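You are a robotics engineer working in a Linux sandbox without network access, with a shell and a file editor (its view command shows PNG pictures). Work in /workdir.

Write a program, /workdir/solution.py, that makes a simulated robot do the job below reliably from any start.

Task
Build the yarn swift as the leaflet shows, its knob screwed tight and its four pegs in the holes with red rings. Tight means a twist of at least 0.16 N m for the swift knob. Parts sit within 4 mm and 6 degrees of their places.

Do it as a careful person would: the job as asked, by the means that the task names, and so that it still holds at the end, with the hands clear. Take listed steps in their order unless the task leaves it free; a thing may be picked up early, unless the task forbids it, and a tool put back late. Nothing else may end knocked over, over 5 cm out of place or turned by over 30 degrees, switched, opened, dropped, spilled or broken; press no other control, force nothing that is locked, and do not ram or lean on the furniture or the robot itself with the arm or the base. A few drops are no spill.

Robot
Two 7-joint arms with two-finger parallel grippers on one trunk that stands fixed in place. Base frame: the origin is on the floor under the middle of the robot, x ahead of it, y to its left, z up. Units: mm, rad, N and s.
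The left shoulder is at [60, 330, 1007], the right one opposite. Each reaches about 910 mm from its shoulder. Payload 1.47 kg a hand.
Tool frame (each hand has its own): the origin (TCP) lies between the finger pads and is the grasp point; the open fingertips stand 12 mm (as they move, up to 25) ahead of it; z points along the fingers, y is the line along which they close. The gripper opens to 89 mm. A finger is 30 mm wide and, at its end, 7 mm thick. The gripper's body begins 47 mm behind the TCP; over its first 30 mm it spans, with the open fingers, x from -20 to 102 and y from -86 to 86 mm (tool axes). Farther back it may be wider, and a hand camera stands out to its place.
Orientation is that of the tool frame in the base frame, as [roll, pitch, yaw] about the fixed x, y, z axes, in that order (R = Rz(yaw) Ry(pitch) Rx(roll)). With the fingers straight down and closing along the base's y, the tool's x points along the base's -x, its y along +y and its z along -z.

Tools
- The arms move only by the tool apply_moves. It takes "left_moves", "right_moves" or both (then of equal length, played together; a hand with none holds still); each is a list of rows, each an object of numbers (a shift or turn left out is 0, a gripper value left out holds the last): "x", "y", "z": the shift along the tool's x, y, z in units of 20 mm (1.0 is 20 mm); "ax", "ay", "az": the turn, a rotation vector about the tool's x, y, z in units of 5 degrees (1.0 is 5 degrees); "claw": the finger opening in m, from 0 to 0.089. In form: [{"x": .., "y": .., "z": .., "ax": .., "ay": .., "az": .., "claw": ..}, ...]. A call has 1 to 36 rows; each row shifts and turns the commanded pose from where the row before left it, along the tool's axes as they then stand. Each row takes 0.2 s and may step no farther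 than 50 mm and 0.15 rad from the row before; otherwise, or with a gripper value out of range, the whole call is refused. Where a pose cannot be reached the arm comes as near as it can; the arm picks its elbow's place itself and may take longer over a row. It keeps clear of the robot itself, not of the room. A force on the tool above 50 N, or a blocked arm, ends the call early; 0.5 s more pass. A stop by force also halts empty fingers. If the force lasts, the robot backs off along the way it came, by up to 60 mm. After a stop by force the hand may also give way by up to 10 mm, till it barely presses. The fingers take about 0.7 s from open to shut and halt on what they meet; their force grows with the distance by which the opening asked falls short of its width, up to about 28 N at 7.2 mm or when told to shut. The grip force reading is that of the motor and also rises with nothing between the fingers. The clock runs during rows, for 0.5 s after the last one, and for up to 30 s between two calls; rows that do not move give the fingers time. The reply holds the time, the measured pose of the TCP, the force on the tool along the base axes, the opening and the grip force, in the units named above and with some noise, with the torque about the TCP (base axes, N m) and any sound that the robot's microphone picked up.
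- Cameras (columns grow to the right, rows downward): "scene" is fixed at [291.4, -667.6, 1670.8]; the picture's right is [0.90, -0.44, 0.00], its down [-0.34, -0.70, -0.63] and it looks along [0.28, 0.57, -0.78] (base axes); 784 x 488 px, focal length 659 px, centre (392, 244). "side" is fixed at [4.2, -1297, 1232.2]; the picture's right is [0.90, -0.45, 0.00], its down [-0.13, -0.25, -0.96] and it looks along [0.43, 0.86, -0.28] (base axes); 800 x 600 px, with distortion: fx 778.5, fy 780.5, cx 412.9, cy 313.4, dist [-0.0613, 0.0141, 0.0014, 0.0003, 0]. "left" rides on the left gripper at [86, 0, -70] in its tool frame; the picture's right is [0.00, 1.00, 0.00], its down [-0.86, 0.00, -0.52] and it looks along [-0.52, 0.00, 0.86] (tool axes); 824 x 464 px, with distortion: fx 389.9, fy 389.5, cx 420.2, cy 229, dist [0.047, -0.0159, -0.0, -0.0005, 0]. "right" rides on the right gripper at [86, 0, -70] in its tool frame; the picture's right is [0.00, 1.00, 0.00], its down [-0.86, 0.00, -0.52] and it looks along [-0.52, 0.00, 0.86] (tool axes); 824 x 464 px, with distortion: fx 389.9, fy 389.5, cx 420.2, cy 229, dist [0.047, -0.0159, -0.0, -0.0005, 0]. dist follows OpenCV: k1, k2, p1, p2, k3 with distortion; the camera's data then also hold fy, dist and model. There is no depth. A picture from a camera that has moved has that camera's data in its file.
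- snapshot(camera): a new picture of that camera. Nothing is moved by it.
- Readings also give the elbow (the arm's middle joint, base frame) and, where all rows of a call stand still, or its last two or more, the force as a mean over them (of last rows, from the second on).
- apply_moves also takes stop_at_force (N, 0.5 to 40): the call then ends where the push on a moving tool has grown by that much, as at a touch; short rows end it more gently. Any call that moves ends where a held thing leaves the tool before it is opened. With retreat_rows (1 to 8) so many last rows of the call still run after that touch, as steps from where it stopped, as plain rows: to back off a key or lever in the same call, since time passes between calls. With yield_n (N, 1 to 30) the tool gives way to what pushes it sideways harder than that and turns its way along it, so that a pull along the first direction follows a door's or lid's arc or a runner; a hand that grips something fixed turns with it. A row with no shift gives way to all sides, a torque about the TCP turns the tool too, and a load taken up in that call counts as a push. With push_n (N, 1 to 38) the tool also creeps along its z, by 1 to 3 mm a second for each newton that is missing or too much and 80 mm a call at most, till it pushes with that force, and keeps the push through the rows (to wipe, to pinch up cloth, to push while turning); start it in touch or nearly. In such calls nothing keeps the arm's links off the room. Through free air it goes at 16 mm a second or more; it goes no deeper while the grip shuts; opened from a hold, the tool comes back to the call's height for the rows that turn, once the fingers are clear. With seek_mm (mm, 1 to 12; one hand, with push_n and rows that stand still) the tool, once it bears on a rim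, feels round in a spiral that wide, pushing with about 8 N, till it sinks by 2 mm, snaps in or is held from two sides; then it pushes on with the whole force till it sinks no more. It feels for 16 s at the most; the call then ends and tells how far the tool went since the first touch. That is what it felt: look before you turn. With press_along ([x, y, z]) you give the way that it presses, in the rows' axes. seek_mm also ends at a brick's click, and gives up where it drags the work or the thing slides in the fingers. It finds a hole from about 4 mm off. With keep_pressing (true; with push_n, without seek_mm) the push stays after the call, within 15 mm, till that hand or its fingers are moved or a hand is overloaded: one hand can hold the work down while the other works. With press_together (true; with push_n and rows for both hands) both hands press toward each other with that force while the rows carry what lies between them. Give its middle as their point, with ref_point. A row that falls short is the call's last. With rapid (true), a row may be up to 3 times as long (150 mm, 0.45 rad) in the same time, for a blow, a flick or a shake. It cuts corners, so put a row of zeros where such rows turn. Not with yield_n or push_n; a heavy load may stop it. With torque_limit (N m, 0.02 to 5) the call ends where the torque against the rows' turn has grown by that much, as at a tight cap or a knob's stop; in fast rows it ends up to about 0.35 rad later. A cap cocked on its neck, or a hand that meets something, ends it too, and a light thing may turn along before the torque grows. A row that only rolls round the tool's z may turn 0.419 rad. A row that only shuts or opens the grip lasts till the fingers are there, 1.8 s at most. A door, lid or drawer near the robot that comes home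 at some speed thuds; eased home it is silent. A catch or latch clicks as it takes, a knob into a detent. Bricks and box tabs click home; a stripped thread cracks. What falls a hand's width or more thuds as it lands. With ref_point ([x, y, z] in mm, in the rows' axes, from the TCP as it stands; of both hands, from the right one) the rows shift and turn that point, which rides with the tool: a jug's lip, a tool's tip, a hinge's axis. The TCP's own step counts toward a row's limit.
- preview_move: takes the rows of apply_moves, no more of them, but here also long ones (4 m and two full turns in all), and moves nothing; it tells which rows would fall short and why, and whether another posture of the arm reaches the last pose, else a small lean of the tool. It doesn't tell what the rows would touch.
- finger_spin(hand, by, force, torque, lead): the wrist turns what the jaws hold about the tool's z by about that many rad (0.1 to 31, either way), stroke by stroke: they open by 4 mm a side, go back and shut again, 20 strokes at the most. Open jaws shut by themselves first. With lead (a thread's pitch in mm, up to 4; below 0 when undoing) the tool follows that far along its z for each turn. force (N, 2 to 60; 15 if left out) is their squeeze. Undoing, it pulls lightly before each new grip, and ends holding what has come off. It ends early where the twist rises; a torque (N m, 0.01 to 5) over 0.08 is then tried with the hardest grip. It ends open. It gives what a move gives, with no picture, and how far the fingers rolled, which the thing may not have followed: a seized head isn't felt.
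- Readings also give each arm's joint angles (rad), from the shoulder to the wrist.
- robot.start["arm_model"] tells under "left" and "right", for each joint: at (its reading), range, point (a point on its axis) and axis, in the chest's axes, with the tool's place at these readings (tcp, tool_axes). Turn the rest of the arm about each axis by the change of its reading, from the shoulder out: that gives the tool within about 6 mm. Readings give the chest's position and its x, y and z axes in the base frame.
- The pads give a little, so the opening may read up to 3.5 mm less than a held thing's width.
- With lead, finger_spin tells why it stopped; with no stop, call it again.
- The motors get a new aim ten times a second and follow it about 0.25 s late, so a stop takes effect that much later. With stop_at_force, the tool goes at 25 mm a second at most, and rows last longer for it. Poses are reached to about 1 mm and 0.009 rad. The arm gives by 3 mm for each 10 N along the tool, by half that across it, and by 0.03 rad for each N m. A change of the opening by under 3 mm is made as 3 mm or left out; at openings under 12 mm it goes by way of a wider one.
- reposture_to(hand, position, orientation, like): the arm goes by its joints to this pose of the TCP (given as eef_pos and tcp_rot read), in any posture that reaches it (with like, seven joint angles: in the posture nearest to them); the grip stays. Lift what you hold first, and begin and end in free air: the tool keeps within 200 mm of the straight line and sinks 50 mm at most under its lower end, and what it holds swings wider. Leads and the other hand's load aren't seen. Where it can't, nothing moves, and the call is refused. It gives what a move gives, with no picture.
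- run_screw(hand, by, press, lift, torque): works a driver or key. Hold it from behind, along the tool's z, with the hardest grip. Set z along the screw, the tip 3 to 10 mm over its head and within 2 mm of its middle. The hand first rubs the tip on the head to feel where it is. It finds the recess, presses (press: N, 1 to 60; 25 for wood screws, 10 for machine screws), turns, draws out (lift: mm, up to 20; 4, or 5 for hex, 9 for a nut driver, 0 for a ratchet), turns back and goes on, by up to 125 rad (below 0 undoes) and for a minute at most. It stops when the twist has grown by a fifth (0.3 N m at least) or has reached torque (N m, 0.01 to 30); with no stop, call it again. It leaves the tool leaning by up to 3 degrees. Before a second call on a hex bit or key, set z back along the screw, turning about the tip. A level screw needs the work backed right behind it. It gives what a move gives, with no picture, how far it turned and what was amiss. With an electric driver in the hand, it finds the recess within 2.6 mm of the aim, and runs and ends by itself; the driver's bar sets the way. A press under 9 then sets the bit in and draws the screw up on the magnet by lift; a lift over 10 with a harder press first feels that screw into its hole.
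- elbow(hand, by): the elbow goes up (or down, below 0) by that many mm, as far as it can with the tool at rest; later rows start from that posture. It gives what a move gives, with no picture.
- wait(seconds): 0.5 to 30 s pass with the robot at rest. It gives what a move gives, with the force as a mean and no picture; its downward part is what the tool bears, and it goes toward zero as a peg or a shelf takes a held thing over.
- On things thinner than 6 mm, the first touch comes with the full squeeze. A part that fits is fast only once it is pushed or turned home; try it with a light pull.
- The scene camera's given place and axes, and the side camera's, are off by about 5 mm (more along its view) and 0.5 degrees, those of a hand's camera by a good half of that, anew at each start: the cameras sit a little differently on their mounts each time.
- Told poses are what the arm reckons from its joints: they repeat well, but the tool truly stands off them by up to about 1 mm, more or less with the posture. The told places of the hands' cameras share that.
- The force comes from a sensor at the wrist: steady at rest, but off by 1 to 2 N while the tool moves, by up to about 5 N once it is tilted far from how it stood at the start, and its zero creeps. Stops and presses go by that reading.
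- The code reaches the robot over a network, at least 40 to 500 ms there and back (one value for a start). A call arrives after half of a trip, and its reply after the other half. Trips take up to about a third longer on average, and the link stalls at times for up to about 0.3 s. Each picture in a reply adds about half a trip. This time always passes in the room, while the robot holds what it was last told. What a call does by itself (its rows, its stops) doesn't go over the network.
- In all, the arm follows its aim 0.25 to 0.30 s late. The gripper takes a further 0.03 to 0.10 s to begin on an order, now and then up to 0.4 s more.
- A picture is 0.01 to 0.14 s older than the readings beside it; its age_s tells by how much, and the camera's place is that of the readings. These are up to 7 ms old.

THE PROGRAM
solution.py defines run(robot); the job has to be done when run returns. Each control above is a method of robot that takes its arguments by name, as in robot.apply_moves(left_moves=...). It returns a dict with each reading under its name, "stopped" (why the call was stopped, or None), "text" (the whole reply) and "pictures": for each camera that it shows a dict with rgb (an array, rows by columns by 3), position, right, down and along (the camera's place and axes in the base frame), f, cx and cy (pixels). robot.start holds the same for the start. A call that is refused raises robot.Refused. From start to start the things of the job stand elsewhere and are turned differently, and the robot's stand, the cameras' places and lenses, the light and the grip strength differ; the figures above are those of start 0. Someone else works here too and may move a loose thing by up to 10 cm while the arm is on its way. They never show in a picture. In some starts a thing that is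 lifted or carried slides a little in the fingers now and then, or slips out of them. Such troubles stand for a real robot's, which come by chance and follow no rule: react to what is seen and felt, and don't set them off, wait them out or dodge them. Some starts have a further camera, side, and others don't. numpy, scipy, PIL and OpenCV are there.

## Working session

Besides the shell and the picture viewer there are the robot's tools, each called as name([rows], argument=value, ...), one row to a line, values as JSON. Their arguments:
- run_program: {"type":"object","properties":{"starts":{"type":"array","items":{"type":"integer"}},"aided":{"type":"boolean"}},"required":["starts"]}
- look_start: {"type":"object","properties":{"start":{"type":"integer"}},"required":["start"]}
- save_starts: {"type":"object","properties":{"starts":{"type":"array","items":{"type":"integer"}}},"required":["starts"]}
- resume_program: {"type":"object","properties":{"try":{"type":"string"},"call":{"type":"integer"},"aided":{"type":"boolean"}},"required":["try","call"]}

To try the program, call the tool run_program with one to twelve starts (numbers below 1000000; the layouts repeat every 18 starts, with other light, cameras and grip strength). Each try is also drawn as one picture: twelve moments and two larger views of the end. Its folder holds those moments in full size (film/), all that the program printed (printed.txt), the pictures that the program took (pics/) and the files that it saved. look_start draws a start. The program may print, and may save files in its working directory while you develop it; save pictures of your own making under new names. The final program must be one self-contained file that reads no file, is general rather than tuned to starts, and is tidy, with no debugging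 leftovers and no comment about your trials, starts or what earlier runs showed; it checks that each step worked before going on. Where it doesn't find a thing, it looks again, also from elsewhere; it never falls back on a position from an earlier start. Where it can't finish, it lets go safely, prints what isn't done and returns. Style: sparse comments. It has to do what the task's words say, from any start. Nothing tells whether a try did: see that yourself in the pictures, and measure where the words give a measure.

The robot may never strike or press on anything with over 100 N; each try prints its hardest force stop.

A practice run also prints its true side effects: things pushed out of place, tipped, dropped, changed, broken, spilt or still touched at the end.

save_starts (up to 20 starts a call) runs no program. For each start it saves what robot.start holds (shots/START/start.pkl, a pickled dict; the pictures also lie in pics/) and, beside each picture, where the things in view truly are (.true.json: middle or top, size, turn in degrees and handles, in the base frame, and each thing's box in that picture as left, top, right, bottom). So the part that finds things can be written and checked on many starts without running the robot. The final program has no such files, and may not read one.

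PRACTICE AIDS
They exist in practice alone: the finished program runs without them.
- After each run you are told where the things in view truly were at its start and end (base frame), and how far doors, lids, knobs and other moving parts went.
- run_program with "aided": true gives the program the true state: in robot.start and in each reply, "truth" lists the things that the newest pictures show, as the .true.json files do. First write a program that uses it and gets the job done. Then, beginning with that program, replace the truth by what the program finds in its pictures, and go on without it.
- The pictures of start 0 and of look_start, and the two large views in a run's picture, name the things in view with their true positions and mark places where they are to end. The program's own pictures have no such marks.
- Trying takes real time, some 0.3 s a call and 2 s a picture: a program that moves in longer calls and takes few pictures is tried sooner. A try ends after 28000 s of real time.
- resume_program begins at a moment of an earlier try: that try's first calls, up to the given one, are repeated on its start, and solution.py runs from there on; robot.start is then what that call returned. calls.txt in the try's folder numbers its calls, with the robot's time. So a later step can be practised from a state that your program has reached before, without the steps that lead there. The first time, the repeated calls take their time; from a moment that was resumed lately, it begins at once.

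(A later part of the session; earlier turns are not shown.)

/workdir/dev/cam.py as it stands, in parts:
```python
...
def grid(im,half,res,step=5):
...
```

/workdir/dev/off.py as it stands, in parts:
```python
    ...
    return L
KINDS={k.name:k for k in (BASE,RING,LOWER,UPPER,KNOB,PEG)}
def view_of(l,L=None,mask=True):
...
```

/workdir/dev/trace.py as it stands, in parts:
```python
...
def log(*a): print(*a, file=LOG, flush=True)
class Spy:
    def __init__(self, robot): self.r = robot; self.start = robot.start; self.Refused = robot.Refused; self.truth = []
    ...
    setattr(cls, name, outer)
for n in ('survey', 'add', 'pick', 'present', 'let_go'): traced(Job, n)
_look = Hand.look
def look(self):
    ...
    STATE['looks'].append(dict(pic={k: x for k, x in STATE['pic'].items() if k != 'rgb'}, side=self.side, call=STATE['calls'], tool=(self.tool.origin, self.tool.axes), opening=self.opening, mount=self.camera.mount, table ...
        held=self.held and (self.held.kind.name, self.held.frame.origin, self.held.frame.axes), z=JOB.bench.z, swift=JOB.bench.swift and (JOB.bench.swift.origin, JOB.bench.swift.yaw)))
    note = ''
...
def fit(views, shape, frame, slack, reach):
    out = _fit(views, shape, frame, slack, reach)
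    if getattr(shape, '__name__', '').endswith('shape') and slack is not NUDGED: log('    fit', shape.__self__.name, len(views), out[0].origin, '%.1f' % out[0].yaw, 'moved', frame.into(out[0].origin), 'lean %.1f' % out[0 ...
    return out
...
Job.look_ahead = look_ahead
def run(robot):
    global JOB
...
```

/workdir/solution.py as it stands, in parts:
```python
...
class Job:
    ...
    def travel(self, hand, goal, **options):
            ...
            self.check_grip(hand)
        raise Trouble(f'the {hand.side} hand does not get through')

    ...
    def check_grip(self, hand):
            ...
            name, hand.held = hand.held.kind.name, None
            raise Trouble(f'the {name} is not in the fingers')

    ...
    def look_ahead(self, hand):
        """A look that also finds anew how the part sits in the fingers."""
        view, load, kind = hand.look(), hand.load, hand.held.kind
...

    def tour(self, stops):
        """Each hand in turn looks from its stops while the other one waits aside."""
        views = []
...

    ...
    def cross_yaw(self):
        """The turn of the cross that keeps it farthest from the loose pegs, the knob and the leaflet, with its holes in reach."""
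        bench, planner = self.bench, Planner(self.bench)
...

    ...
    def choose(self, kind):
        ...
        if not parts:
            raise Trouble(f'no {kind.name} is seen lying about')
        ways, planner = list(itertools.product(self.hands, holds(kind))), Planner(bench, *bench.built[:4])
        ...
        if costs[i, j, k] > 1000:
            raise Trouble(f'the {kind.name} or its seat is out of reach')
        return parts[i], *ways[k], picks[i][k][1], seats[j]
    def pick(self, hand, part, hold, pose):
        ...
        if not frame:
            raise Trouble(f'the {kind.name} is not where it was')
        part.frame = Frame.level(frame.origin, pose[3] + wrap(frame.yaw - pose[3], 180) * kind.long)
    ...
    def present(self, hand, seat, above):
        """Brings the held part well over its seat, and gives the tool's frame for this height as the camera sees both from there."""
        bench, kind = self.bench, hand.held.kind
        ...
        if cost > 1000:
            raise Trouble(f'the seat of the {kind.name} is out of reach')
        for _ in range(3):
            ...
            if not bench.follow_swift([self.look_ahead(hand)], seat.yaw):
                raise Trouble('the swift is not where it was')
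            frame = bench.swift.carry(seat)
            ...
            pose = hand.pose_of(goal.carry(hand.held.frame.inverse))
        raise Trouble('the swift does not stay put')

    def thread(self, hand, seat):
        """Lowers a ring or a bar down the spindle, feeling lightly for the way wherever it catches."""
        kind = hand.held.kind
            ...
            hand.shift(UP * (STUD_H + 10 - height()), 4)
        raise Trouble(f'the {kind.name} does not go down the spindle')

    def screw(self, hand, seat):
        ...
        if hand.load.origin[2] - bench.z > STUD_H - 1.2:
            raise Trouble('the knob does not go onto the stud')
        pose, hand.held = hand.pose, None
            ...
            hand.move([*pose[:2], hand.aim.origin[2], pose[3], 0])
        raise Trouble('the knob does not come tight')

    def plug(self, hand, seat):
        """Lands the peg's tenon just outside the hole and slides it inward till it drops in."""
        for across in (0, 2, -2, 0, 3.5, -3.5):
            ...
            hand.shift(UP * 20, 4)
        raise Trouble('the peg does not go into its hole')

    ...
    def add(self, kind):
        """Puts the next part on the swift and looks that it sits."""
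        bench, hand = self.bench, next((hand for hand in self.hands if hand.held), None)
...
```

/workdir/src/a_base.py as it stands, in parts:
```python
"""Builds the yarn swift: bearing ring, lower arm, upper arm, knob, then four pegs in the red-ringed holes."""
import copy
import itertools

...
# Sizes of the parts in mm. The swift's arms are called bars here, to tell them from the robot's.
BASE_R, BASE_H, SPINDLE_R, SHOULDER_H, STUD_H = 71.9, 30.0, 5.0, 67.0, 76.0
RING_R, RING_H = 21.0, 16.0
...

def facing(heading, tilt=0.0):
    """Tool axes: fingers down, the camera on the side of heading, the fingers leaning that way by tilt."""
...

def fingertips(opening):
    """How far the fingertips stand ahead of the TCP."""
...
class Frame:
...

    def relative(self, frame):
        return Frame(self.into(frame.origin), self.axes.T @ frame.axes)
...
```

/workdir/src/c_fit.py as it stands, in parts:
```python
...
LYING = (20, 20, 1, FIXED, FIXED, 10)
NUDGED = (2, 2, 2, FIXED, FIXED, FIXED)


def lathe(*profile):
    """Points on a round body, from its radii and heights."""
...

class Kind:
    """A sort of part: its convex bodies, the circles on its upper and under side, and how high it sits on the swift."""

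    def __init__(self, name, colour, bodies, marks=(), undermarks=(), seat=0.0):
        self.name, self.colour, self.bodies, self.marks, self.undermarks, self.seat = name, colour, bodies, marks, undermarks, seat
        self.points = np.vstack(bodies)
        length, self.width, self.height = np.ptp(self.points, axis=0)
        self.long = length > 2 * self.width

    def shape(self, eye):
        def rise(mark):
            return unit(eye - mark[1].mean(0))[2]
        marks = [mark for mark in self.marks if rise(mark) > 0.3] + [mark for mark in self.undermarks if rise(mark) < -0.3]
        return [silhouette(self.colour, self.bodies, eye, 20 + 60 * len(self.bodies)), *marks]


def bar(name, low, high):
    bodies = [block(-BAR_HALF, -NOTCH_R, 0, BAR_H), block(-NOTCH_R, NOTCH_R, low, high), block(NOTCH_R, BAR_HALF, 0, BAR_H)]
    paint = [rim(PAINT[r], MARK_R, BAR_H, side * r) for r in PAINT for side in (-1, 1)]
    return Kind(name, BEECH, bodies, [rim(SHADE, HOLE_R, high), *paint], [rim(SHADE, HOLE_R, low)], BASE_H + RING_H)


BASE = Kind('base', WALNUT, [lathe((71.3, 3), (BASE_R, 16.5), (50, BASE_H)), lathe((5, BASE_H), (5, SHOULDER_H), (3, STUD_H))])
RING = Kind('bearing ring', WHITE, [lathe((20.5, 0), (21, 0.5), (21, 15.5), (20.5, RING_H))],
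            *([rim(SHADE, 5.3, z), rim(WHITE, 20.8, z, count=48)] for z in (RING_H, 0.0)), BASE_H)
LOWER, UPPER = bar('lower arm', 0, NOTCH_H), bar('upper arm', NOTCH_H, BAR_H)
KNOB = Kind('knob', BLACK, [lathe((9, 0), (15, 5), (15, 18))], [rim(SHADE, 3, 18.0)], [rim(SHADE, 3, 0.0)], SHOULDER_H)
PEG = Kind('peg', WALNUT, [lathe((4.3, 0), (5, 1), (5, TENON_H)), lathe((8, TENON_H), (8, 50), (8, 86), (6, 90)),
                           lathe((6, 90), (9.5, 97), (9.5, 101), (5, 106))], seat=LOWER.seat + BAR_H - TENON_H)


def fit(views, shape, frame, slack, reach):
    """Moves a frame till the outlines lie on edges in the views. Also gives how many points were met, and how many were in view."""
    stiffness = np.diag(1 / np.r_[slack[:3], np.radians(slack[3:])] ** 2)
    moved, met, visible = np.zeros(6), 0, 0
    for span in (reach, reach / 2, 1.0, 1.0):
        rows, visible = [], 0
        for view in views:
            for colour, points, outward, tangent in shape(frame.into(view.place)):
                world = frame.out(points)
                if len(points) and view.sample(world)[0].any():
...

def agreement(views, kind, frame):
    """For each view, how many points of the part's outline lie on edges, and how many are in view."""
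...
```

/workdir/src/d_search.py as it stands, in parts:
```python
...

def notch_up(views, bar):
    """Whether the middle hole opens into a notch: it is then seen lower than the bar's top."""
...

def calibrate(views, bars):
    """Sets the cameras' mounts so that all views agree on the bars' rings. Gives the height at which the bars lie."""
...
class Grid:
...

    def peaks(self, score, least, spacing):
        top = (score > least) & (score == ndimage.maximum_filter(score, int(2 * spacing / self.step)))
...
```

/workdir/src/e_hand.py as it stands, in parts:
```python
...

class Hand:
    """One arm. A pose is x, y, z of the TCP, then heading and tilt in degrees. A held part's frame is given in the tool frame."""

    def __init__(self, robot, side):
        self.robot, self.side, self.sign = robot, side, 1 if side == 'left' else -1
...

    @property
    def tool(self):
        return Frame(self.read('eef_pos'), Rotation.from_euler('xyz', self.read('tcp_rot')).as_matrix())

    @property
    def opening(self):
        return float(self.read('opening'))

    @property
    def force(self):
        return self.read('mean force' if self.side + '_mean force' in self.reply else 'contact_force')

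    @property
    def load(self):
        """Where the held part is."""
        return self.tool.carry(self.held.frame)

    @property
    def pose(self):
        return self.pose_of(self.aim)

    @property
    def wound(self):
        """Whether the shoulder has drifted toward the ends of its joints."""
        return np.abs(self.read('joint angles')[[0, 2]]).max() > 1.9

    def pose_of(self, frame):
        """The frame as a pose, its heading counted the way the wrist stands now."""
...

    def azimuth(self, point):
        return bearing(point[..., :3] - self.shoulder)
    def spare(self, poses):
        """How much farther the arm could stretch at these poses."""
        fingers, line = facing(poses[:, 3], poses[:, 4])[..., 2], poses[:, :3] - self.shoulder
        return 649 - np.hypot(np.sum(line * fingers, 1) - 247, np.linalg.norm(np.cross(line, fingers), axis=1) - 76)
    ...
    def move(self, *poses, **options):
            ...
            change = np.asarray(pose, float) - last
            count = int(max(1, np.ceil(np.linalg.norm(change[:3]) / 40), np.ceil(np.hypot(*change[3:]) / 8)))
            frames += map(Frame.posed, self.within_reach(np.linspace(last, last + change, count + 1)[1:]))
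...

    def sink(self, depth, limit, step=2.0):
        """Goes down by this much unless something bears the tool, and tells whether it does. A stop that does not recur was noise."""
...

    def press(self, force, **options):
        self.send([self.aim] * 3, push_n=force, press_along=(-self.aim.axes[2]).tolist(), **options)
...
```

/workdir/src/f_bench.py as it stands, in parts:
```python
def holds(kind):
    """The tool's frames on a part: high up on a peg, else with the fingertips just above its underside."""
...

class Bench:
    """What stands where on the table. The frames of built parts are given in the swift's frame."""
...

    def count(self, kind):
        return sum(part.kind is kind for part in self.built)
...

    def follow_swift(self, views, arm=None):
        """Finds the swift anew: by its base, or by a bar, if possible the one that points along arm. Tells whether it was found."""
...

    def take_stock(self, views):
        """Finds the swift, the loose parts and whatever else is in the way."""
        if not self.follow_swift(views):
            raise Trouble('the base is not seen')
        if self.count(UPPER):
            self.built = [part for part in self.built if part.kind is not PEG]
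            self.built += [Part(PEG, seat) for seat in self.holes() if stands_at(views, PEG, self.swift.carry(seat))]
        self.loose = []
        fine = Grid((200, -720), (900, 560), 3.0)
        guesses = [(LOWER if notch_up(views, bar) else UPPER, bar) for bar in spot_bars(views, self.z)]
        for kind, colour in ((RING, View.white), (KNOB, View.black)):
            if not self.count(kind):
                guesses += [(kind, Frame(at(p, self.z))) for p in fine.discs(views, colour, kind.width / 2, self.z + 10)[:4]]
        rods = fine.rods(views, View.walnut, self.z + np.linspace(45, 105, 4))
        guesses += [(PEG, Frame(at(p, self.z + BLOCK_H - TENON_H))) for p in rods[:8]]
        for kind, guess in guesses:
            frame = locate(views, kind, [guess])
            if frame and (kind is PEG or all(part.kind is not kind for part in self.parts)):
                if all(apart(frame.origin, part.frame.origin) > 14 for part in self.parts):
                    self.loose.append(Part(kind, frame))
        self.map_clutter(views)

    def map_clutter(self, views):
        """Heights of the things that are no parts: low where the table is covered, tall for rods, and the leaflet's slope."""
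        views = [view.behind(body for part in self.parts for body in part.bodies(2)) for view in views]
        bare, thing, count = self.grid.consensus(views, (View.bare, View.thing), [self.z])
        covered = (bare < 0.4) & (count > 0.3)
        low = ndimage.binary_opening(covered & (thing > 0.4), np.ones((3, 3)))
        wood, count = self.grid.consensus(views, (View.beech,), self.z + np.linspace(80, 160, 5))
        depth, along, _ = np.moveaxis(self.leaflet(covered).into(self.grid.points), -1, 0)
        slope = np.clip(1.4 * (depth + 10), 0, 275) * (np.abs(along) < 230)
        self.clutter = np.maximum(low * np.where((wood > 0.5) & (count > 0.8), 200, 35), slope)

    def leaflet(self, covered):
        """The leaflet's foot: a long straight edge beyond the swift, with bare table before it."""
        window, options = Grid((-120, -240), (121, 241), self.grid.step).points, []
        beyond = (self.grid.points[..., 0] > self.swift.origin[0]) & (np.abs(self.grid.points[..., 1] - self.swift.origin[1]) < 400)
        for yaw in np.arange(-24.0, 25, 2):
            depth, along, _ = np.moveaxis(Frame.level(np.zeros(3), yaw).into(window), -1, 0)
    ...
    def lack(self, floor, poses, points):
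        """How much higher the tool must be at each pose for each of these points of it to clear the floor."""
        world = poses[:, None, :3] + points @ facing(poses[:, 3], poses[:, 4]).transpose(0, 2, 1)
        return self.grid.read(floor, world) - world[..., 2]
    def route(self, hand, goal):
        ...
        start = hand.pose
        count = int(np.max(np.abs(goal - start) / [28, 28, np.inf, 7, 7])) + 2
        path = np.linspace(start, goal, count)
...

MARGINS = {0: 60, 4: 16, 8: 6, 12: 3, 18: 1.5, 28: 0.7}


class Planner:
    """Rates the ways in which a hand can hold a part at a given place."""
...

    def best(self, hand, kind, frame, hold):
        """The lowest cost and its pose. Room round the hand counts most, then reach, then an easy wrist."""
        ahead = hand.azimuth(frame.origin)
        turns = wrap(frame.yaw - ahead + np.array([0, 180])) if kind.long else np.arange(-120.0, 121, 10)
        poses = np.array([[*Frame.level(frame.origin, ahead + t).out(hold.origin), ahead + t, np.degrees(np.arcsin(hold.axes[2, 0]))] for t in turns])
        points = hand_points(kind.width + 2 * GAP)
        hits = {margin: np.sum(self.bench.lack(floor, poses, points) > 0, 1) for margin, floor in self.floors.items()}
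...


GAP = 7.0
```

View /workdir/v/a.png

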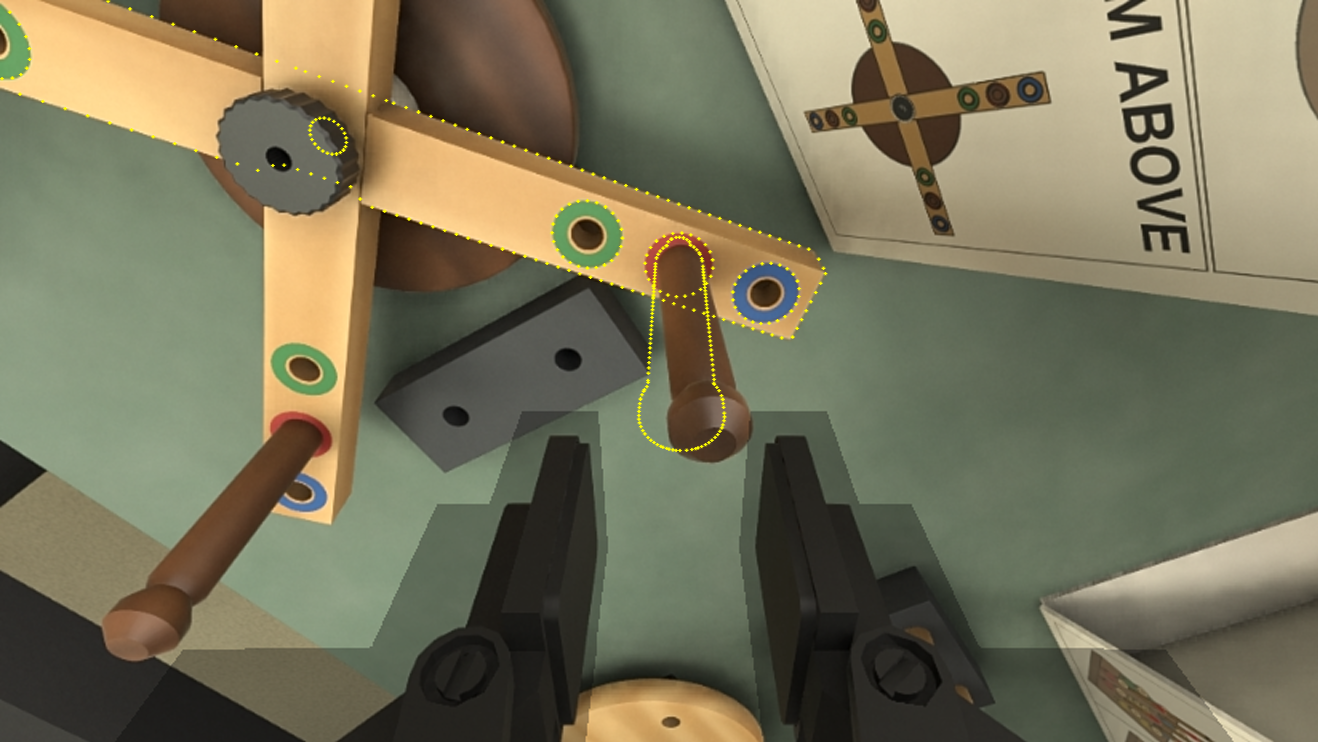

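```bash
cd /workdir; cp -r src old/src_v3; python3 - <<'EOF'
import re
def sub(f,a,b):
    s=open(f).read(); assert s.count(a)==1,(f,a,s.count(a)); open(f,'w').write(s.replace(a,b))
def between(f,a,b,new):
    s=open(f).read(); i=s.index(a); j=s.index(b,i) if b else len(s); open(f,'w').write(s[:i]+new+s[j:])
A,B,C,D,E,F,G=['src/'+n for n in 'a_base.py b_view.py c_fit.py d_search.py e_hand.py f_bench.py g_job.py'.split()]
sub(A,'import copy\n','import collections\nimport copy\n')
between(A,'BASE_R, BASE_H','UP = ','''BASE_R, BASE_H, SHOULDER_H, STUD_H, RING_H = 71.9, 30.0, 67.0, 76.0, 16.0
BAR_HALF, BAR_R, BAR_H, NOTCH_R, NOTCH_H = 165.0, 14.0, 20.0, 14.5, 10.0
HOLE_R, MARK_R, GREEN, RED, BLUE = 5.4, 11.5, 85.0, 117.0, 149.0
TENON_H, BLOCK_H = 14.0, 24.0
''')
between(A,'def facing','def fingertips','''def facing(heading, tilt=0.0, lean=0.0):
    """Tool axes: fingers down and the camera on the side of heading; tilt swings the fingers that way, lean to the left."""
    return Rotation.from_euler('ZYX', np.stack(np.broadcast_arrays(heading, -tilt, 180 + lean), -1), degrees=True).as_matrix()


def raised(poses, by):
    return poses + np.r_[0, 0, by, 0, 0, 0]


''')
sub(A,'''    def relative(self''','''    def lifted(self, by):
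        return Frame(self.out(UP * by), self.axes)

    def relative(self''')
between(A,'''
    @property
    def lean''',None,'')

sub(C,"NUDGED = (2, 2, 2, FIXED, FIXED, FIXED)\n","NUDGED = (2, 2, 2, FIXED, FIXED, FIXED)\nSEATED = (0.5, 0.5, 5, 2, 2, 1)\nFREE = (20, 20, 20, 15, 10, 10)\n")
between(C,'class Kind','def bar(','''class Kind:
    """A sort of part: its convex bodies, the circles on its upper and under side, and how high it sits on the swift."""

    def __init__(self, name, colour, material, bodies, marks=(), undermarks=(), seat=0.0):
        self.name, self.colour, self.material, self.seat = name, colour, material, seat
        self.bodies, self.marks, self.undermarks, self.points = bodies, marks, undermarks, np.vstack(bodies)
        self.length, self.width, self.height = np.ptp(self.points, axis=0)
        self.long = self.length > 2 * self.width
        self.upright, self.turns = self, np.arange(0.0, 360, 180 if self.long else 10)

    def shape(self, eye):
        def rise(mark):
            return unit(eye - mark[1].mean(0))[2]
        marks = [mark for mark in self.marks if rise(mark) > 0.3] + [mark for mark in self.undermarks if rise(mark) < -0.3]
        return [silhouette(self.colour, self.bodies, eye, 20 + 60 * len(self.bodies)), *marks]


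class Fallen(Kind):
    """A part that is turned over. Lay is the upright part's frame in this one's."""

    def __init__(self, kind, roll, pitch):
        axes = Rotation.from_euler('xy', [roll, pitch], degrees=True).as_matrix()
        points = kind.points @ axes.T
        self.lay = Frame(-at((points.min(0) + points.max(0)) / 2, points[:, 2].min()), axes)
        super().__init__(kind.name, kind.colour, kind.material, [self.lay.out(body) for body in kind.bodies])
        self.upright, self.turns = kind, np.zeros(1)

    def shape(self, eye):
        return [(colour, self.lay.out(points), outward @ self.lay.axes.T, tangent @ self.lay.axes.T)
                for colour, points, outward, tangent in self.upright.shape(self.lay.into(eye))]


class Part:
    def __init__(self, kind, frame):
        self.kind, self.frame = kind, frame

    @property
    def middle(self):
        return self.frame.out(UP * self.kind.height / 2)

    def bodies(self, grow=0.0):
        return [self.frame.out(body + grow * np.sign(np.round(body - body.mean(0), 3))) for body in self.kind.bodies]

    def on(self, frame):
        return Part(self.kind, frame.carry(self.frame))

    def contains(self, point):
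        half = np.array([self.kind.length, self.kind.width, self.kind.height]) / 2
        return np.all(np.abs((point - self.middle) @ self.frame.axes) < half - 2)


''')
sub(C,"Kind(name, BEECH, bodies","Kind(name, BEECH, View.beech, bodies")
between(C,"BASE = Kind",'def fit(','''BASE = Kind('base', WALNUT, None, [lathe((71.3, 3), (BASE_R, 16.5), (50, BASE_H)), lathe((5, BASE_H), (5, SHOULDER_H), (3, STUD_H))])
RING = Kind('bearing ring', WHITE, View.white, [lathe((20.5, 0), (21, 0.5), (21, 15.5), (20.5, RING_H))],
            *([rim(SHADE, 5.3, z), rim(WHITE, 20.8, z, count=48)] for z in (RING_H, 0.0)), BASE_H)
LOWER, UPPER = bar('lower arm', 0, NOTCH_H), bar('upper arm', NOTCH_H, BAR_H)
KNOB = Kind('knob', BLACK, View.black, [lathe((9, 0), (15, 5), (15, 18))], [rim(SHADE, 3, 18.0)], [rim(SHADE, 3, 0.0)], SHOULDER_H)
PEG = Kind('peg', WALNUT, View.walnut, [lathe((4.3, 0), (5, 1), (5, TENON_H)), lathe((8, TENON_H), (8, 50), (8, 86), (6, 90)),
                                        lathe((6, 90), (9.5, 97), (9.5, 101), (5, 106))], seat=LOWER.seat + BAR_H - TENON_H)
STEPS = (RING, LOWER, UPPER, KNOB, PEG, PEG, PEG, PEG)
LAYS = {kind: [kind, Fallen(kind, 90, 0), Fallen(kind, 180, 0)] for kind in (LOWER, UPPER)} | {PEG: [Fallen(PEG, 0, 90)]}


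''')
between(C,'def agreement',None,'''def agreement(views, shape, frame):
    """For each view, how many points of the outlines lie on edges, and how many are in view."""
    return np.transpose([fit([view], shape, frame, NUDGED, 2)[1:] for view in views])


def matches(views, guesses, slack=None, reach=8.0, least=0.5):
    """The parts near these guesses of which some view shows at least this share, the best first."""
    found = []
    for guess in guesses:
        kind = guess.kind
        frame = fit(views, kind.shape, guess.frame, slack or (STANDING if len(kind.turns) > 2 else LYING), reach)[0]
        met, visible = agreement(views, kind.shape, frame)
        if np.max(met / (visible + 15)) > least:
            found.append((met.sum() - 0.3 * visible.sum(), Part(kind, frame)))
    return [part for _, part in sorted(found, key=lambda match: -match[0])]


def locate(views, kind, guesses, slack=None, reach=8.0, least=0.5):
    """The frame of the best match, if there is one."""
    return next((part.frame for part in matches(views, [Part(kind, guess) for guess in guesses], slack, reach, least)), None)


def stands_at(view, kind, frame):
    """Whether the part is just here. A bar that is shifted along itself differs only in its marks."""
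    met, visible = agreement([view], lambda eye: kind.shape(eye)[1:], frame)
    return met[0] > 0.35 * visible[0] - 5 and locate([view], kind, [frame], NUDGED, 3, 0.3) is not None
''')

between(D,'def notch_up','def calibrate','')
sub(D,"    def peaks(self",'''    def stretch(self, views, kind, z):
        """The middle and direction of the stretch that is most like this long part in colour and size, by a random search."""
        layers = [self.consensus(views, (kind.material,), [z + height]) for height in np.arange(0, 120, 2 * self.step)]
        volume = ndimage.gaussian_filter(np.array([share * ramp(count, 0.5, 2) for share, count in layers]), (0.5, 1, 1))
        along, aside, beyond = np.linspace(-0.47, 0.47, 16) * kind.length, kind.width / 2 + 14, kind.length / 2 + 14
        probes = np.array([(x, y) for y in (0, -aside, aside) for x in along] + [(-beyond, 0), (beyond, 0)])
        weights = np.r_[np.full(16, 1 / 16), np.full(32, -0.7 / 32), -0.15, -0.15]
        random, seeds = np.random.default_rng(0), np.argwhere(volume > 0.7 * volume.max())
        if not len(seeds):
            return None
        layer, i, j = random.choice(seeds, 12000).T
        tries = np.c_[self.points[i, j] + np.outer(z + 2 * self.step * layer, UP), random.uniform([0, -20], [180, 20], (len(i), 2))]
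        for spread in (16, 10, 6, 4, 2, 0):
            points = tries[:, None, :3] + probes @ facing(tries[:, 3], tries[:, 4]).transpose(0, 2, 1)[:, :2]
            where = [(points[..., 2] - z) / (2 * self.step), *np.moveaxis(points[..., :2] - self.low, -1, 0) / self.step]
            best = tries[np.argsort(-ndimage.map_coordinates(volume, where, order=1) @ weights)[:100]]
            tries = np.repeat(best, 30, 0) + random.normal(0, spread, (3000, 5)) * [1, 1, 0.5, *[100 / kind.length] * 2]
        return best[0]

    def peaks(self''')

between(E,'class Hand','    def __init__','''class Hand:
    """One arm. A pose is x, y, z of the TCP, then heading, tilt and lean in degrees. A held part's frame is given in the tool frame."""

''')
between(E,'''    @property
    def pose(self)''','''    @property
    def wound''','''    @property
    def pose(self):
        """The aim as a pose, its heading counted the way the wrist stands now."""
        return self.pose_of(self.aim, self.sign * np.degrees(self.read('joint angles')[6]))

''')
between(E,'    def pose_of','    def azimuth','''    def pose_of(self, frame, wrist=0.0):
        """The frame, or a stack of frames, as poses."""
        axes, ahead = frame.axes, self.azimuth(frame.origin) + wrist
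        tilt, lean = np.degrees([np.arcsin(axes[..., 2, 0]), np.arctan2(-axes[..., 2, 1], -axes[..., 2, 2])])
        return np.concatenate([frame.origin, np.stack([ahead + wrap(bearing(axes[..., 0]) - ahead), tilt, lean], -1)], -1)

''')
sub(E,"facing(poses[:, 3], poses[:, 4])[..., 2]","facing(*poses.T[3:])[..., 2]")
sub(E,"np.hypot(*change[3:])","np.linalg.norm(change[3:])")
between(E,'    def sink','    def press','''    def sink(self, depth, limit, step=2.0, up=UP):
        """Goes down by this much unless something bears the tool, and tells whether it does. A stop that does not recur was noise."""
        end, stops = self.aim.origin @ up - depth, [np.inf]
        while self.shift(up * (end - self.aim.origin @ up), step, stop_at_force=limit):
            stops.append(self.tool.origin @ up)
            if stops[-1] > stops[-2] - 0.7 or 'as much as was asked' not in str(self.reply['stopped']):
                return True
        return False

''')

between(F,'def holds','class Bench','''GAP = 7.0
MARGINS = {0: 60, 4: 16, 8: 6, 12: 3, 18: 1.5, 28: 0.7}


def holds(kind):
    """The tool's frames on a part: high up on a standing peg, else with the fingertips just above its underside."""
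    if kind is PEG:
        return [Frame(UP * (kind.height - 30), facing(0, tilt)) for tilt in (0, 10, 20, 30)]
    fallen = kind is not kind.upright
    tilts = (0,) if fallen or kind is KNOB else (0, 10, 20)
    offsets = (-23,) if kind.upright is PEG else (-34, -48, -65, 34, 48) if kind.long else (0,)
    found = []
    for heading, tilt, offset in itertools.product((0, 180) if fallen else (0,), tilts, offsets):
        axes = facing(heading, tilt)
        pad = np.array([offset, 0, 3 - (fingertips(kind.width) - 15) * axes[2, 2] + 15 * axes[2, 0]])
        found.append(Frame(pad - 15 * axes[:, 2], axes))
    return found


''')
between(F,'    def count(','    def follow_swift','''    @property
    def next(self):
        """The kind of part that goes on next, if any."""
        return (*STEPS, None)[len(self.built) - 1]

    def count(self, kind):
        return sum(part.kind is kind for part in self.built)

    def missing(self, kind):
        return STEPS.count(kind) - sum(part.kind.upright is kind for part in self.loose + self.built)

    def seats(self):
        """Where on the swift the next part may go."""
        kind, last = self.next, self.built[-1].frame.yaw
        if kind is not PEG:
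            return [Frame.level(UP * kind.seat, yaw) for yaw in ((0, 90) if kind is LOWER else (last + 90,))]
        holes = [Frame.level(at(RED * way(angle), PEG.seat), angle) for angle in (0.0, 90.0, 180.0, 270.0)]
        return [hole for hole in holes if all(apart(hole.origin, part.frame.origin) > 20 for part in self.built)]

    def sits(self, views, kind, seat, least):
        """Whether the views show the part in its seat; the knob counts anywhere on the stud."""
        frame = self.swift.carry(seat)
        found = locate(views, kind, [frame], SEATED, 7, least)
        return found is not None and apart(found.origin, frame.origin) < 4 and abs(frame.into(found.origin)[2]) < (10 if kind is KNOB else 4.5)

''')
between(F,'    def take_stock','    def map_clutter','''    def take_stock(self, views):
        """Finds what is on the swift, the loose parts and whatever else is in the way. Tells whether all parts are accounted for."""
        self.built, self.loose = [part for part in self.built if part.kind is not PEG], []
        if self.next is LOWER:
            for bar in spot_bars(views, self.z + LOWER.seat)[:1]:
                self.swift = Frame.level(self.swift.origin, bar.yaw)
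        self.built += [Part(self.next, seat) for seat in self.seats() if self.sits(views, self.next, seat, 0.45)]
        fine = Grid((200, -720), (900, 560), 3.0)
        self.note(views, [Part(kind, bar) for bar in spot_bars(views, self.z) for kind in (LOWER, UPPER)], FREE)
        for kind in filter(self.missing, (RING, KNOB)):
            self.note(views, [Part(kind, Frame(at(p, self.z))) for p in fine.discs(views, kind.material, kind.width / 2, self.z + 10)[:4]])
        rods = fine.rods(views, PEG.material, self.z + np.linspace(45, 105, 4))
        self.note(views, [Part(PEG, Frame(at(p, self.z + BLOCK_H - TENON_H))) for p in rods[:8]])
        for kind in filter(self.missing, LAYS):
            self.note(views, self.fallen(views, kind), FREE, 12)
        self.map_clutter(views)
        return not any(map(self.missing, STEPS))

    def note(self, views, guesses, slack=None, reach=8.0):
        """Adds the missing parts that are found near these guesses."""
        for part in matches(views, [guess for guess in guesses if self.missing(guess.kind.upright)], slack, reach):
            kind, frame = part.kind, part.frame
            if self.missing(kind.upright) and not any(other.kind.material is kind.material and other.contains(part.middle) for other in self.parts):
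                flat = Frame.level(at(frame.origin, self.z), frame.yaw)
                self.loose.append(Part(kind, flat) if np.abs(flat.out(kind.points) - frame.out(kind.points))[:, 2].max() < 4 else part)

    def fallen(self, views, kind):
        """Guesses at a long part that lies in any way."""
        known = [body for part in self.parts if part.kind.colour is kind.colour for body in part.bodies(3)]
        found = Grid((200, -720), (900, 560), 5.0).stretch([view.behind(known) for view in views], LAYS[kind][-1], self.z)
        if found is None:
            return []
        middle, heading, pitch = found[:3], found[3], found[4]
        lines = [Frame(middle, facing(heading, pitch, 180)), Frame.level(at(middle, self.z + 11), heading)]
        return [Part(lay, line.carry(Frame.level(-UP * lay.height / 2, turn)))
                for line in lines for lay in LAYS[kind] for turn in ((0,) if lay is kind else (0, 180))]

''')
sub(F,"facing(poses[:, 3], poses[:, 4]).transpose","facing(*poses.T[3:]).transpose")
sub(F,"[28, 28, np.inf, 7, 7]","[28, 28, np.inf, 7, 7, 7]")
between(F,'''MARGINS = {0: 60, 4: 16, 8: 6, 12: 3, 18: 1.5, 28: 0.7}


class Planner''','class Planner','')
between(F,'    def best(',None,'''    def best(self, hand, kind, frame, hold):
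        """The lowest cost, and the part's frame turned to suit it. Room round the hand counts most, then reach, then an easy wrist."""
        spins = Rotation.from_rotvec(np.outer(kind.turns, UP), degrees=True).as_matrix()
        poses = hand.pose_of(Frame(frame.out(spins @ hold.origin), frame.axes @ spins @ hold.axes))
        turns, ahead = np.abs(poses[:, 3] - hand.azimuth(poses)), hold.inverse.origin[0]
        points = hand_points(kind.width + 2 * GAP)
        hits = {margin: np.sum(self.bench.lack(floor, poses, points) > 0, 1) for margin, floor in self.floors.items()}
        cost = 4 * hits[0] + sum(weight * (hits[margin] > 0) for margin, weight in MARGINS.items())
        cost += kind.long * (abs(ahead) / 5 + 3 * (ahead < 0))
        cost += (turns / 90) ** 2 + 20 * ramp(turns, 120, 150) + np.abs(poses[:, 4]) / 8 + ramp(apart(poses, hand.shoulder), 380, 250) * 6
        cost += 3 * ramp(hand.spare(raised(poses, self.bench.z + 265 - poses[0, 2])), 15, -25)
        cost += 1000 * (hand.spare(raised(poses, 85)) < 3) + 1000 * (turns > 150)
        return cost.min(), Frame(frame.origin, frame.axes @ spins[cost.argmin()])
''')
EOF
cat > src/g_job.py <<'EOF'
LOOKOUTS = {'left': [(480, 40, 20), (660, 40, 31), (540, 270, 31)], 'right': [(480, -150, 20), (660, -150, 31), (540, -370, 31)]}
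MEETING = (450, 0, 1060)
KNOB_TORQUE = 0.25


class Job:
    def __init__(self, robot):
        self.robot, self.bench = robot, Bench()
        self.hands = [Hand(robot, 'left'), Hand(robot, 'right')]
        self.home, self.tight, self.tried = None, False, collections.Counter()

    def other(self, hand):
        return self.hands[hand is self.hands[0]]

    def travel(self, hand, goal, **options):
        for _ in range(3):
            poses = self.bench.route(hand, goal) if self.bench.clutter is not None else [goal]
            if not hand.move(*poses, **options):
                return
            self.check_grip(hand)
        raise Trouble(f'the {hand.side} hand does not get through')

    def park(self, hand):
        pose = np.array([400, 480 * hand.sign, 1040, 0, 0, 0])
        if np.linalg.norm(hand.pose - pose) > 10:
            self.travel(hand, pose)
        if hand.wound:
            hand.unwind()

    def check_grip(self, hand):
        if hand.held and abs(hand.opening - hand.held.kind.width + 1) > 4:
            name, hand.held = hand.held.kind.name, None
            raise Trouble(f'the {name} is not in the fingers')

    def height(self, hand):
        """How high the held part is above the table."""
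        self.check_grip(hand)
        return hand.load.origin[2] - self.bench.z

    def look(self, hand):
        view = hand.look()
        self.check_grip(hand)
        return view.behind(hand.held.on(hand.tool).bodies(1.5)) if hand.held else view

    def look_ahead(self, hand):
        """A look that also finds anew how the part sits in the fingers."""
        view, load, kind = hand.look(), hand.load, hand.held.kind
        self.check_grip(hand)
        if kind.upright is PEG:
            frame = fit([view.unmasked()], kind.shape, load, (FIXED, 2, FIXED, FIXED, FIXED, FIXED), 3)[0]
        else:
            slides = [Frame(load.origin - UP * drop, load.axes) for drop in (0, 4, 8, 12)]
            frame = locate([view], kind, slides, (3, 2, 8, 0.3, 3, 0.5) if kind.long else (1, 2, 8, 0.3, 1, FIXED), 4, 0.33)
        if not frame:
            raise Trouble(f'the {kind.name} has shifted in the fingers')
        hand.held.frame = hand.tool.relative(frame)
        return view.behind(hand.held.on(hand.tool).bodies(1.5))

    def tour(self, stops):
        """Each hand in turn looks from its stops while the other one waits aside."""
        views = []
        for hand in self.hands:
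            for pose in stops(hand):
                self.travel(hand, np.r_[pose, 0.0], claw=None if hand.held else 89)
                views.append(self.look(hand))
            self.park(hand)
        return views

    def find_table(self, views):
        """Looks at the bars from all sides, which gives the table's height and the cameras' true mounts."""
        heights = [end[1, 2] for view in views for end in bar_ends(view)]
        bars = spot_bars(views, np.median(heights) - BAR_H)[:2] if heights else []

        def stops(hand):
            middle = min((bar.origin for bar in bars), key=lambda p: apart(p, hand.shoulder))
            spot = hand.shoulder + way(hand.azimuth(middle)) * np.clip(apart(middle, hand.shoulder), 380, 550)
            return [(*spot[:2], middle[2] + 230, hand.azimuth(middle) + turn, 0) for turn in (-100, 0, 100)]
        if bars:
            views += self.tour(stops)
            self.bench.z = calibrate(views, bars)

    def survey(self):
        """Looks over the table, and again with the cameras turned aside while anything is missing."""
        bench, views = self.bench, []
        for turn in (0, 55, -55):
            views += self.tour(lambda hand: [(x, y, 1020, turn, tilt) for x, y, tilt in LOOKOUTS[hand.side]])
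            if bench.z is None:
                self.find_table(views)
            found = bench.z is not None and bench.follow_swift(views)
            if found and bench.take_stock(views):
                break
        if not found:
            raise Trouble('the base or the arms of the swift are not seen')

    def cross_yaw(self):
        """The turn of the cross that keeps it farthest from the loose pegs, the knob and the leaflet, with its holes in reach."""
        bench, planner = self.bench, Planner(self.bench)
        tall = bench.floor(*(part for part in bench.loose if part.kind.upright is LOWER)) > bench.z + LOWER.seat - 6
        for part in bench.loose:
            tall |= bench.grid.cover(part.bodies()[0]) & (part.kind is KNOB)
        room = ndimage.distance_transform_edt(~tall) * bench.grid.step

        def cost(yaw):
            arms = [Frame.level(bench.swift.origin, yaw + turn) for turn in (0, 90, 180, 270)]
            gap = min(bench.grid.read(room, arm.out(LOWER.points[LOWER.points[:, 0] > 70])).min() for arm in arms)
            holes = [arm.carry(Frame([RED, 0, PEG.seat])) for arm in arms]
            return 600 / (gap + 4) + sum(min(planner.best(hand, PEG, hole, hold)[0] for hand in self.hands for hold in holds(PEG)) for hole in holes)
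        return min(np.arange(0.0, 90, 5), key=cost)

    def choose(self, parts, seats=()):
        """One of these loose parts, with the hand and hold that suit both its place now and a seat; a way tried before counts less."""
        bench, kind = self.bench, parts[0].kind
        ways, planner = list(itertools.product(self.hands, holds(kind))), Planner(bench, *bench.built[:4])
        puts = [[planner.best(hand, kind, bench.swift.carry(seat), hold)[0] for hand, hold in ways] for seat in seats]
        picks = [[planner.best(hand, kind, part.frame, hold) for hand, hold in ways] for part in parts for planner in [Planner(bench, part)]]
        costs = np.array([[cost + 4 * self.tried[kind, k] for k, (cost, _) in enumerate(row)] for row in picks])[:, None] + (puts or 0)
        pairs = zip(*linear_sum_assignment(costs.min(2)))
        i, j = min(pairs, key=lambda pair: costs[pair].min() + apart(parts[pair[0]].frame.origin, bench.swift.origin) / 8)
        k = costs[i, j].argmin()
        if costs[i, j, k] > 1000:
            raise Trouble(f'the {kind.name} or its seat is out of reach')
        self.tried[kind, k] += 1
        parts[i].frame = picks[i][k][1]
        return parts[i], *ways[k], seats[j:j + 1]

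    def reach(self, hand, part, hold):
        """Brings the open fingers round a part, and makes sure at the end that it is still there."""
        kind, up = part.kind, part.frame.axes[:, 2]
        self.travel(hand, hand.pose_of(part.frame.lifted(80).carry(hold)), claw=kind.width + 2 * GAP)
        frame = locate([self.look(hand)], kind, [part.frame], least=0.4)
        if not frame:
            raise Trouble(f'the {kind.name} is not where it was')
        part.frame = frame
        hand.settle(frame.lifted(40).carry(hold))
        if hand.sink(40, 6, up=up) or not stands_at(self.look(hand), kind, frame):
            hand.shift(up * 50)
            raise Trouble(f'the {kind.name} is not between the fingers')

    def grasp(self, hand, part, hold):
        self.reach(hand, part, hold)
        hand.grip(0)
        hand.held = Part(part.kind, Frame(hand.tool.into(part.frame.origin) * [1, 0, 1], hold.axes.T))
        self.check_grip(hand)

    def pick(self, hand, part, hold):
        self.park(self.other(hand))
        if hand.wound:
            self.park(hand)
        self.grasp(hand, part, hold)
        self.home = part.frame
        self.bench.loose.remove(part)
        hand.shift(UP * 30, 5)
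        self.check_grip(hand)

    def let_go(self, hand, kind, up=UP):
        hand.held = None
        hand.grip(kind.width + 2 * GAP)
        hand.shift(up * 70)

    def put_back(self, hand):
        kind, hold = hand.held.kind, hand.held.frame.inverse
        frame = Planner(self.bench).best(hand, kind, self.home, hold)[1]
        self.travel(hand, raised(hand.pose_of(frame.carry(hold)), 50))
        hand.sink(58, 5)
        self.let_go(hand, kind)

    def hand_over(self, giver):
        """Rights a fallen part: both hands lean toward each other, and the free one takes it from what is to be its top."""
        taker, lying = self.other(giver), giver.held.kind
        kind, top = lying.upright, lying.lay.axes[:, 2]
        half = np.arccos(np.clip(top[2], -1, 1)) / 2
        sides = [(0, side * giver.sign * np.sin(half), np.cos(half)) for side in (1, -1)]
        axes = Rotation.align_vectors([*sides, (1, 0, 0)], [UP, top, giver.held.frame.axes[0]], [1, 1, 0.01])[0].as_matrix()
        self.travel(giver, giver.pose_of(Frame(MEETING, axes).carry(giver.held.frame.inverse)))
        self.look_ahead(giver)
        frame, planner = giver.load.carry(lying.lay), Planner(self.bench)
        options = [(*planner.best(taker, kind, frame, hold), hold) for hold in holds(kind)]
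        options = [option for option in options if abs((option[1].out(option[2].origin) - giver.tool.origin) @ giver.tool.axes[:, 0]) > 40]
        _, frame, hold = min(options, key=lambda option: option[0])
        self.grasp(taker, Part(kind, frame), hold)
        self.let_go(giver, lying, giver.load.axes[:, 2])
        self.park(giver)
        return taker

    def present(self, hand, seat, above):
        """Brings the held part well over its seat, and gives the tool's frame for this height as the camera sees both from there."""
        bench, kind = self.bench, hand.held.kind
        cost, frame = Planner(bench, *bench.built[:4]).best(hand, kind, bench.swift.carry(seat), hand.held.frame.inverse)
        if cost > 1000:
            raise Trouble(f'the seat of the {kind.name} is out of reach')
        turned = bench.swift.relative(frame)
        for _ in range(3):
            before = bench.swift.carry(turned)
            self.travel(hand, hand.pose_of(before.lifted(above + 20).carry(hand.held.frame.inverse)))
            if not bench.follow_swift([self.look_ahead(hand)], seat.yaw):
                raise Trouble('the swift is not where it was')
            frame = bench.swift.carry(turned)
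            if apart(frame.origin, before.origin) < 12:
                return frame.lifted(above).carry(hand.held.frame.inverse)
        raise Trouble('the swift does not stay put')

    def thread(self, hand, seat):
        """Lowers a ring or a bar down the spindle, feeling lightly for the way wherever it catches."""
        kind = hand.held.kind
        for _ in range(4):
            hand.settle(self.present(hand, seat, STUD_H + 5 - kind.seat), hand.held.frame.origin)
            for feel in (True, True, False):
                hand.sink(self.height(hand) - kind.seat + 4, 2.5, 1.2)
                if self.height(hand) < kind.seat + 4:
                    return
                if feel:
                    hand.press(3 if kind.long else 6, seek_mm=2)
            hand.shift(UP * (STUD_H + 10 - self.height(hand)), 4)
        raise Trouble(f'the {kind.name} does not go down the spindle')

    def screw(self, hand, seat):
        """Sets the knob on the stud and starts it; it is let go only once it holds against a light pull."""
        for attempt in range(4):
            hand.settle(self.present(hand, seat, STUD_H + 8 - KNOB.seat), hand.held.frame.origin)
            free = hand.force[2]
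            hand.sink(16, 4)
            if attempt or self.height(hand) > STUD_H - 3:
                hand.press(6, seek_mm=3)
            hand.move(hand.pose - [0, 0, 0, 50, 0, 0], push_n=4)
            start = self.height(hand)
            while self.height(hand) < start + 3 and not hand.shift(UP):
                if hand.force[2] < free - 2:
                    return self.tighten(hand)
            hand.shift(UP * 12, 3)
        raise Trouble('the knob does not go onto the stud')

    def tighten(self, hand):
        pose, hand.held = hand.pose, None
        for _ in range(9):
            hand.spin(by=2 * np.pi, force=15, torque=KNOB_TORQUE, lead=1)
            if hand.reply['stopped']:
                break
            hand.move([*pose[:2], hand.aim.origin[2], pose[3], 0, 0])
        self.tight = 'rose to the torque' in str(hand.reply['stopped'])
        if not self.tight:
            self.let_go(hand, KNOB)
            raise Trouble('the knob does not come tight')

    def plug(self, hand, seat):
        """Lands the peg's tenon just outside the hole and slides it inward till it drops in."""
        for across in (0, 2, -2, 0, 3.5, -3.5):
            goal = self.present(hand, seat, TENON_H + 20)
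            hole = self.bench.swift.carry(seat).lifted(TENON_H)
            hand.settle(Frame(goal.origin + hole.axes @ [3, across, 0], goal.axes), hand.held.frame.origin)
            free = hand.force

            def tip():
                self.check_grip(hand)
                return hole.into(hand.load.origin)

            def felt():
                return (hand.force - free) @ hole.axes
            hand.shift(-UP * 22.5, 2, stop_at_force=6)
            while felt()[2] < 1.6 and tip()[2] > -10 and not hand.shift(-UP * 0.8):
                pass
            if tip()[2] > 1:
                hand.held.frame.origin -= tip()[2] * hand.tool.axes[2]
            while felt()[2] > 1.0 and felt()[0] < 3.5 and tip()[0] > -3.5 and not hand.shift(hole.axes @ [-0.7, 0, 0]):
                pass
            hand.sink(tip()[2] + TENON_H + 5, 4)
            if tip()[2] < 1.5 - TENON_H:
                hand.shift(UP * max(0, -1 - TENON_H - tip()[2]))
                return
            hand.shift(UP * 20, 4)
        raise Trouble('the peg does not go into its hole')

    def fetch(self, kind):
        """Gets a part of this kind upright into a hand. Gives the hand and the seats that are meant for it."""
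        bench = self.bench
        for hand in self.hands:
            if hand.held:
                return hand, bench.seats()
        parts = [part for part in bench.loose if part.kind.upright is kind]
        if not parts:
            raise Trouble(f'no {kind.name} is seen lying about')
        fallen = [part for part in parts if part.kind is not kind]
        part, hand, hold, seats = self.choose(fallen[:1]) if fallen else self.choose(parts, bench.seats())
        self.pick(hand, part, hold)
        return (self.hand_over(hand), bench.seats()) if fallen else (hand, seats)

    def add(self, kind):
        """Puts the next part on the swift and looks that it sits."""
        bench = self.bench
        if kind is LOWER:
            bench.swift = Frame.level(bench.swift.origin, self.cross_yaw())
        hand, seats = self.fetch(kind)
        hold, planner = hand.held.frame.inverse, Planner(bench, *bench.built[:4])
        seat = min(seats, key=lambda seat: planner.best(hand, kind, bench.swift.carry(seat), hold)[0])
        {KNOB: self.screw, PEG: self.plug}.get(kind, self.thread)(hand, seat)
        self.let_go(hand, kind)
        bench.built.append(Part(kind, seat))
        self.tried.clear()
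        view = self.look(hand)
        bench.follow_swift([view], seat.yaw)
        if not bench.sits([view], kind, seat, 0.3):
            bench.loose.append(bench.built.pop().on(bench.swift))
            raise Trouble(f'the {kind.name} is not seen in its seat')

    def tighten_again(self):
        part, hand, hold, _ = self.choose([Part(KNOB, self.bench.swift.lifted(KNOB.seat + 3))])
        self.reach(hand, part, hold)
        self.tighten(hand)
        self.let_go(hand, KNOB)

    def withdraw(self, *keep):
        """Parks the hands. What they hold is put back first, unless it is of a kind to keep."""
        for hand in sorted(self.hands, key=lambda hand: hand.held is not None):
            if hand.held and hand.held.kind not in keep:
                self.put_back(hand)
            self.park(hand)

    def build(self):
        """Works in rounds that each begin with a survey, till one shows the swift whole. Tells whether it came to that."""
        bench, rounds = self.bench, collections.Counter()
        while max(rounds.values(), default=0) < 5:
            try:
                self.withdraw(PEG)
                self.survey()
                if bench.count(KNOB) and not self.tight:
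                    self.tighten_again()
                elif not bench.next:
                    return True
                while bench.next:
                    self.add(bench.next)
            except (Trouble, self.robot.Refused) as trouble:
                print(f'Setback: {trouble}.')
            rounds[len(bench.built)] += 1
        return False

    def give_up(self):
        for _ in range(3):
            try:
                self.withdraw()
            except (Trouble, self.robot.Refused) as trouble:
                print(f'Setback: {trouble}.')
        left = [f'{kind.name} not on' for kind in STEPS[len(self.bench.built) - 1:]] + ['knob not tight'] * (not self.tight)
        print('Not done:', ', '.join(left) or 'the last check')


def run(robot):
    job = Job(robot)
    if job.build():
        print('The swift is built, its knob is tight and its four pegs are in the red-ringed holes.')
    else:
        job.give_up()
EOF
python3 - <<'EOF'
s=open('/workdir/dev/trace.py').read()
s=s.replace("for n in ('survey', 'add', 'pick', 'present', 'let_go')","for n in ('survey', 'add', 'pick', 'present', 'let_go', 'put_back', 'hand_over', 'tighten')")
s=s.replace("'lean %.1f' % out[0].lean","'lean %.1f' % np.degrees(np.arccos(min(1, out[0].axes[2, 2])))").replace("shape.__self__.name,","tag(shape.__self__),")
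s=s.replace("held=self.held and (self.held.kind.name,","held=self.held and (tag(self.held.kind),")
s=s.replace("class Spy:","def tag(kind): return kind.name + ('' if kind is kind.upright else '/%d' % LAYS[kind.upright].index(kind))\nclass Spy:")
i=s.index('def run(robot)')
s=s[:i]+'''_init = Job.__init__
def init(self, robot):
    global JOB
    JOB = self; _init(self, Spy(robot))
Job.__init__ = init
_main = run
def run(robot):
    try: _main(robot)
    finally: pickle.dump(STATE['looks'], open('looks.pkl', 'wb'))
_agree = agreement
def agreement(views, shape, frame):
    met, vis = out = _agree(views, shape, frame); log('      agree', 'marks' if shape.__name__ != 'shape' else '', '%.2f' % np.max(met / (vis + 15)), '%.0f' % (met.sum() - 0.3 * vis.sum()), '%d/%d' % (met.sum(), vis.sum())); return out
_stock = Bench.take_stock
def take_stock(self, views):
    out = _stock(self, views); log('= stock', len(views), len(self.built), [(tag(p.kind), p.middle.round().tolist(), round(p.frame.yaw)) for p in self.loose]); return out
Bench.take_stock = take_stock
traced(Hand, 'unwind')
'''
open('/workdir/dev/trace.py','w').write(s)
s=open('/workdir/dev/off.py').read()
s=s.replace("KINDS={k.name:k for k in (BASE,RING,LOWER,UPPER,KNOB,PEG)}","KINDS={k.name:k for k in (BASE,RING,LOWER,UPPER,KNOB,PEG)}|{'%s/%d'%(k.name,i):f for k in LAYS for i,f in enumerate(LAYS[k])}\ndef tag(kind): return kind.name + ('' if kind is kind.upright else '/%d' % LAYS[kind.upright].index(kind))")
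open('/workdir/dev/off.py','w').write(s)
EOF
sed -i 's|/^> add\|^!!/{skip=0}|/^> add\|^!!\|^= stock/{skip=0}|' dev/tr.sh
cat > dev/t15.py <<'EOF'
exec(open('dev/off.py').read())
for s in range(18,36):
    t0=time.time()
    L=log(s); T=truth(L); C={'left':Camera(),'right':Camera()}
    V=[mkview(l['pic'],C[l['cam']]) for tag_ in ('inner','far','outer','cal') for l in L if l['tag'].startswith(tag_)]
    z=np.median([e[1,2] for v in V for e in bar_ends(v)])-BAR_H; bars=spot_bars(V,z)
    B=Bench(); B.z=calibrate(V,bars[:2]); ok=B.follow_swift(V[:6]) and B.take_stock(V[:6])
    errs=[]
    for p in B.parts:
        key={'lower arm':'lower','upper arm':'upper','bearing ring':'ring'}.get(p.kind.name,p.kind.name)
        errs.append(min(np.linalg.norm(np.array(t['centre'])-p.middle) for t in T if key in t['name']))
    print(s,ok,len(B.built),'%.1f'%max(errs),[tag(p.kind) for p in B.loose if p.kind is not p.kind.upright or p.frame.axes[2,2]<0.999999],'%.0fs'%(time.time()-t0))
EOF
dev/build.sh dev/trace.py && python3 dev/t15.py
```

```text
18 True 1 2.5 [] 3s
19 True 1 2.2 [] 3s
20 True 1 3.4 [] 4s
21 True 1 1.5 [] 3s
22 True 1 1.6 [] 3s
23 True 1 2.0 [] 3s
24 True 1 1.9 [] 4s
25 True 1 1.9 [] 3s
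26 True 1 2.5 [] 3s
27 True 1 2.3 [] 3s
28 True 1 4.1 [] 3s
29 True 1 2.1 [] 3s
30 True 1 2.3 [] 3s
31 True 1 1.8 [] 3s
32 True 1 1.0 [] 3s
33 True 1 2.1 [] 3s
34 True 1 2.9 [] 3s
35 True 1 2.0 [] 3s
```

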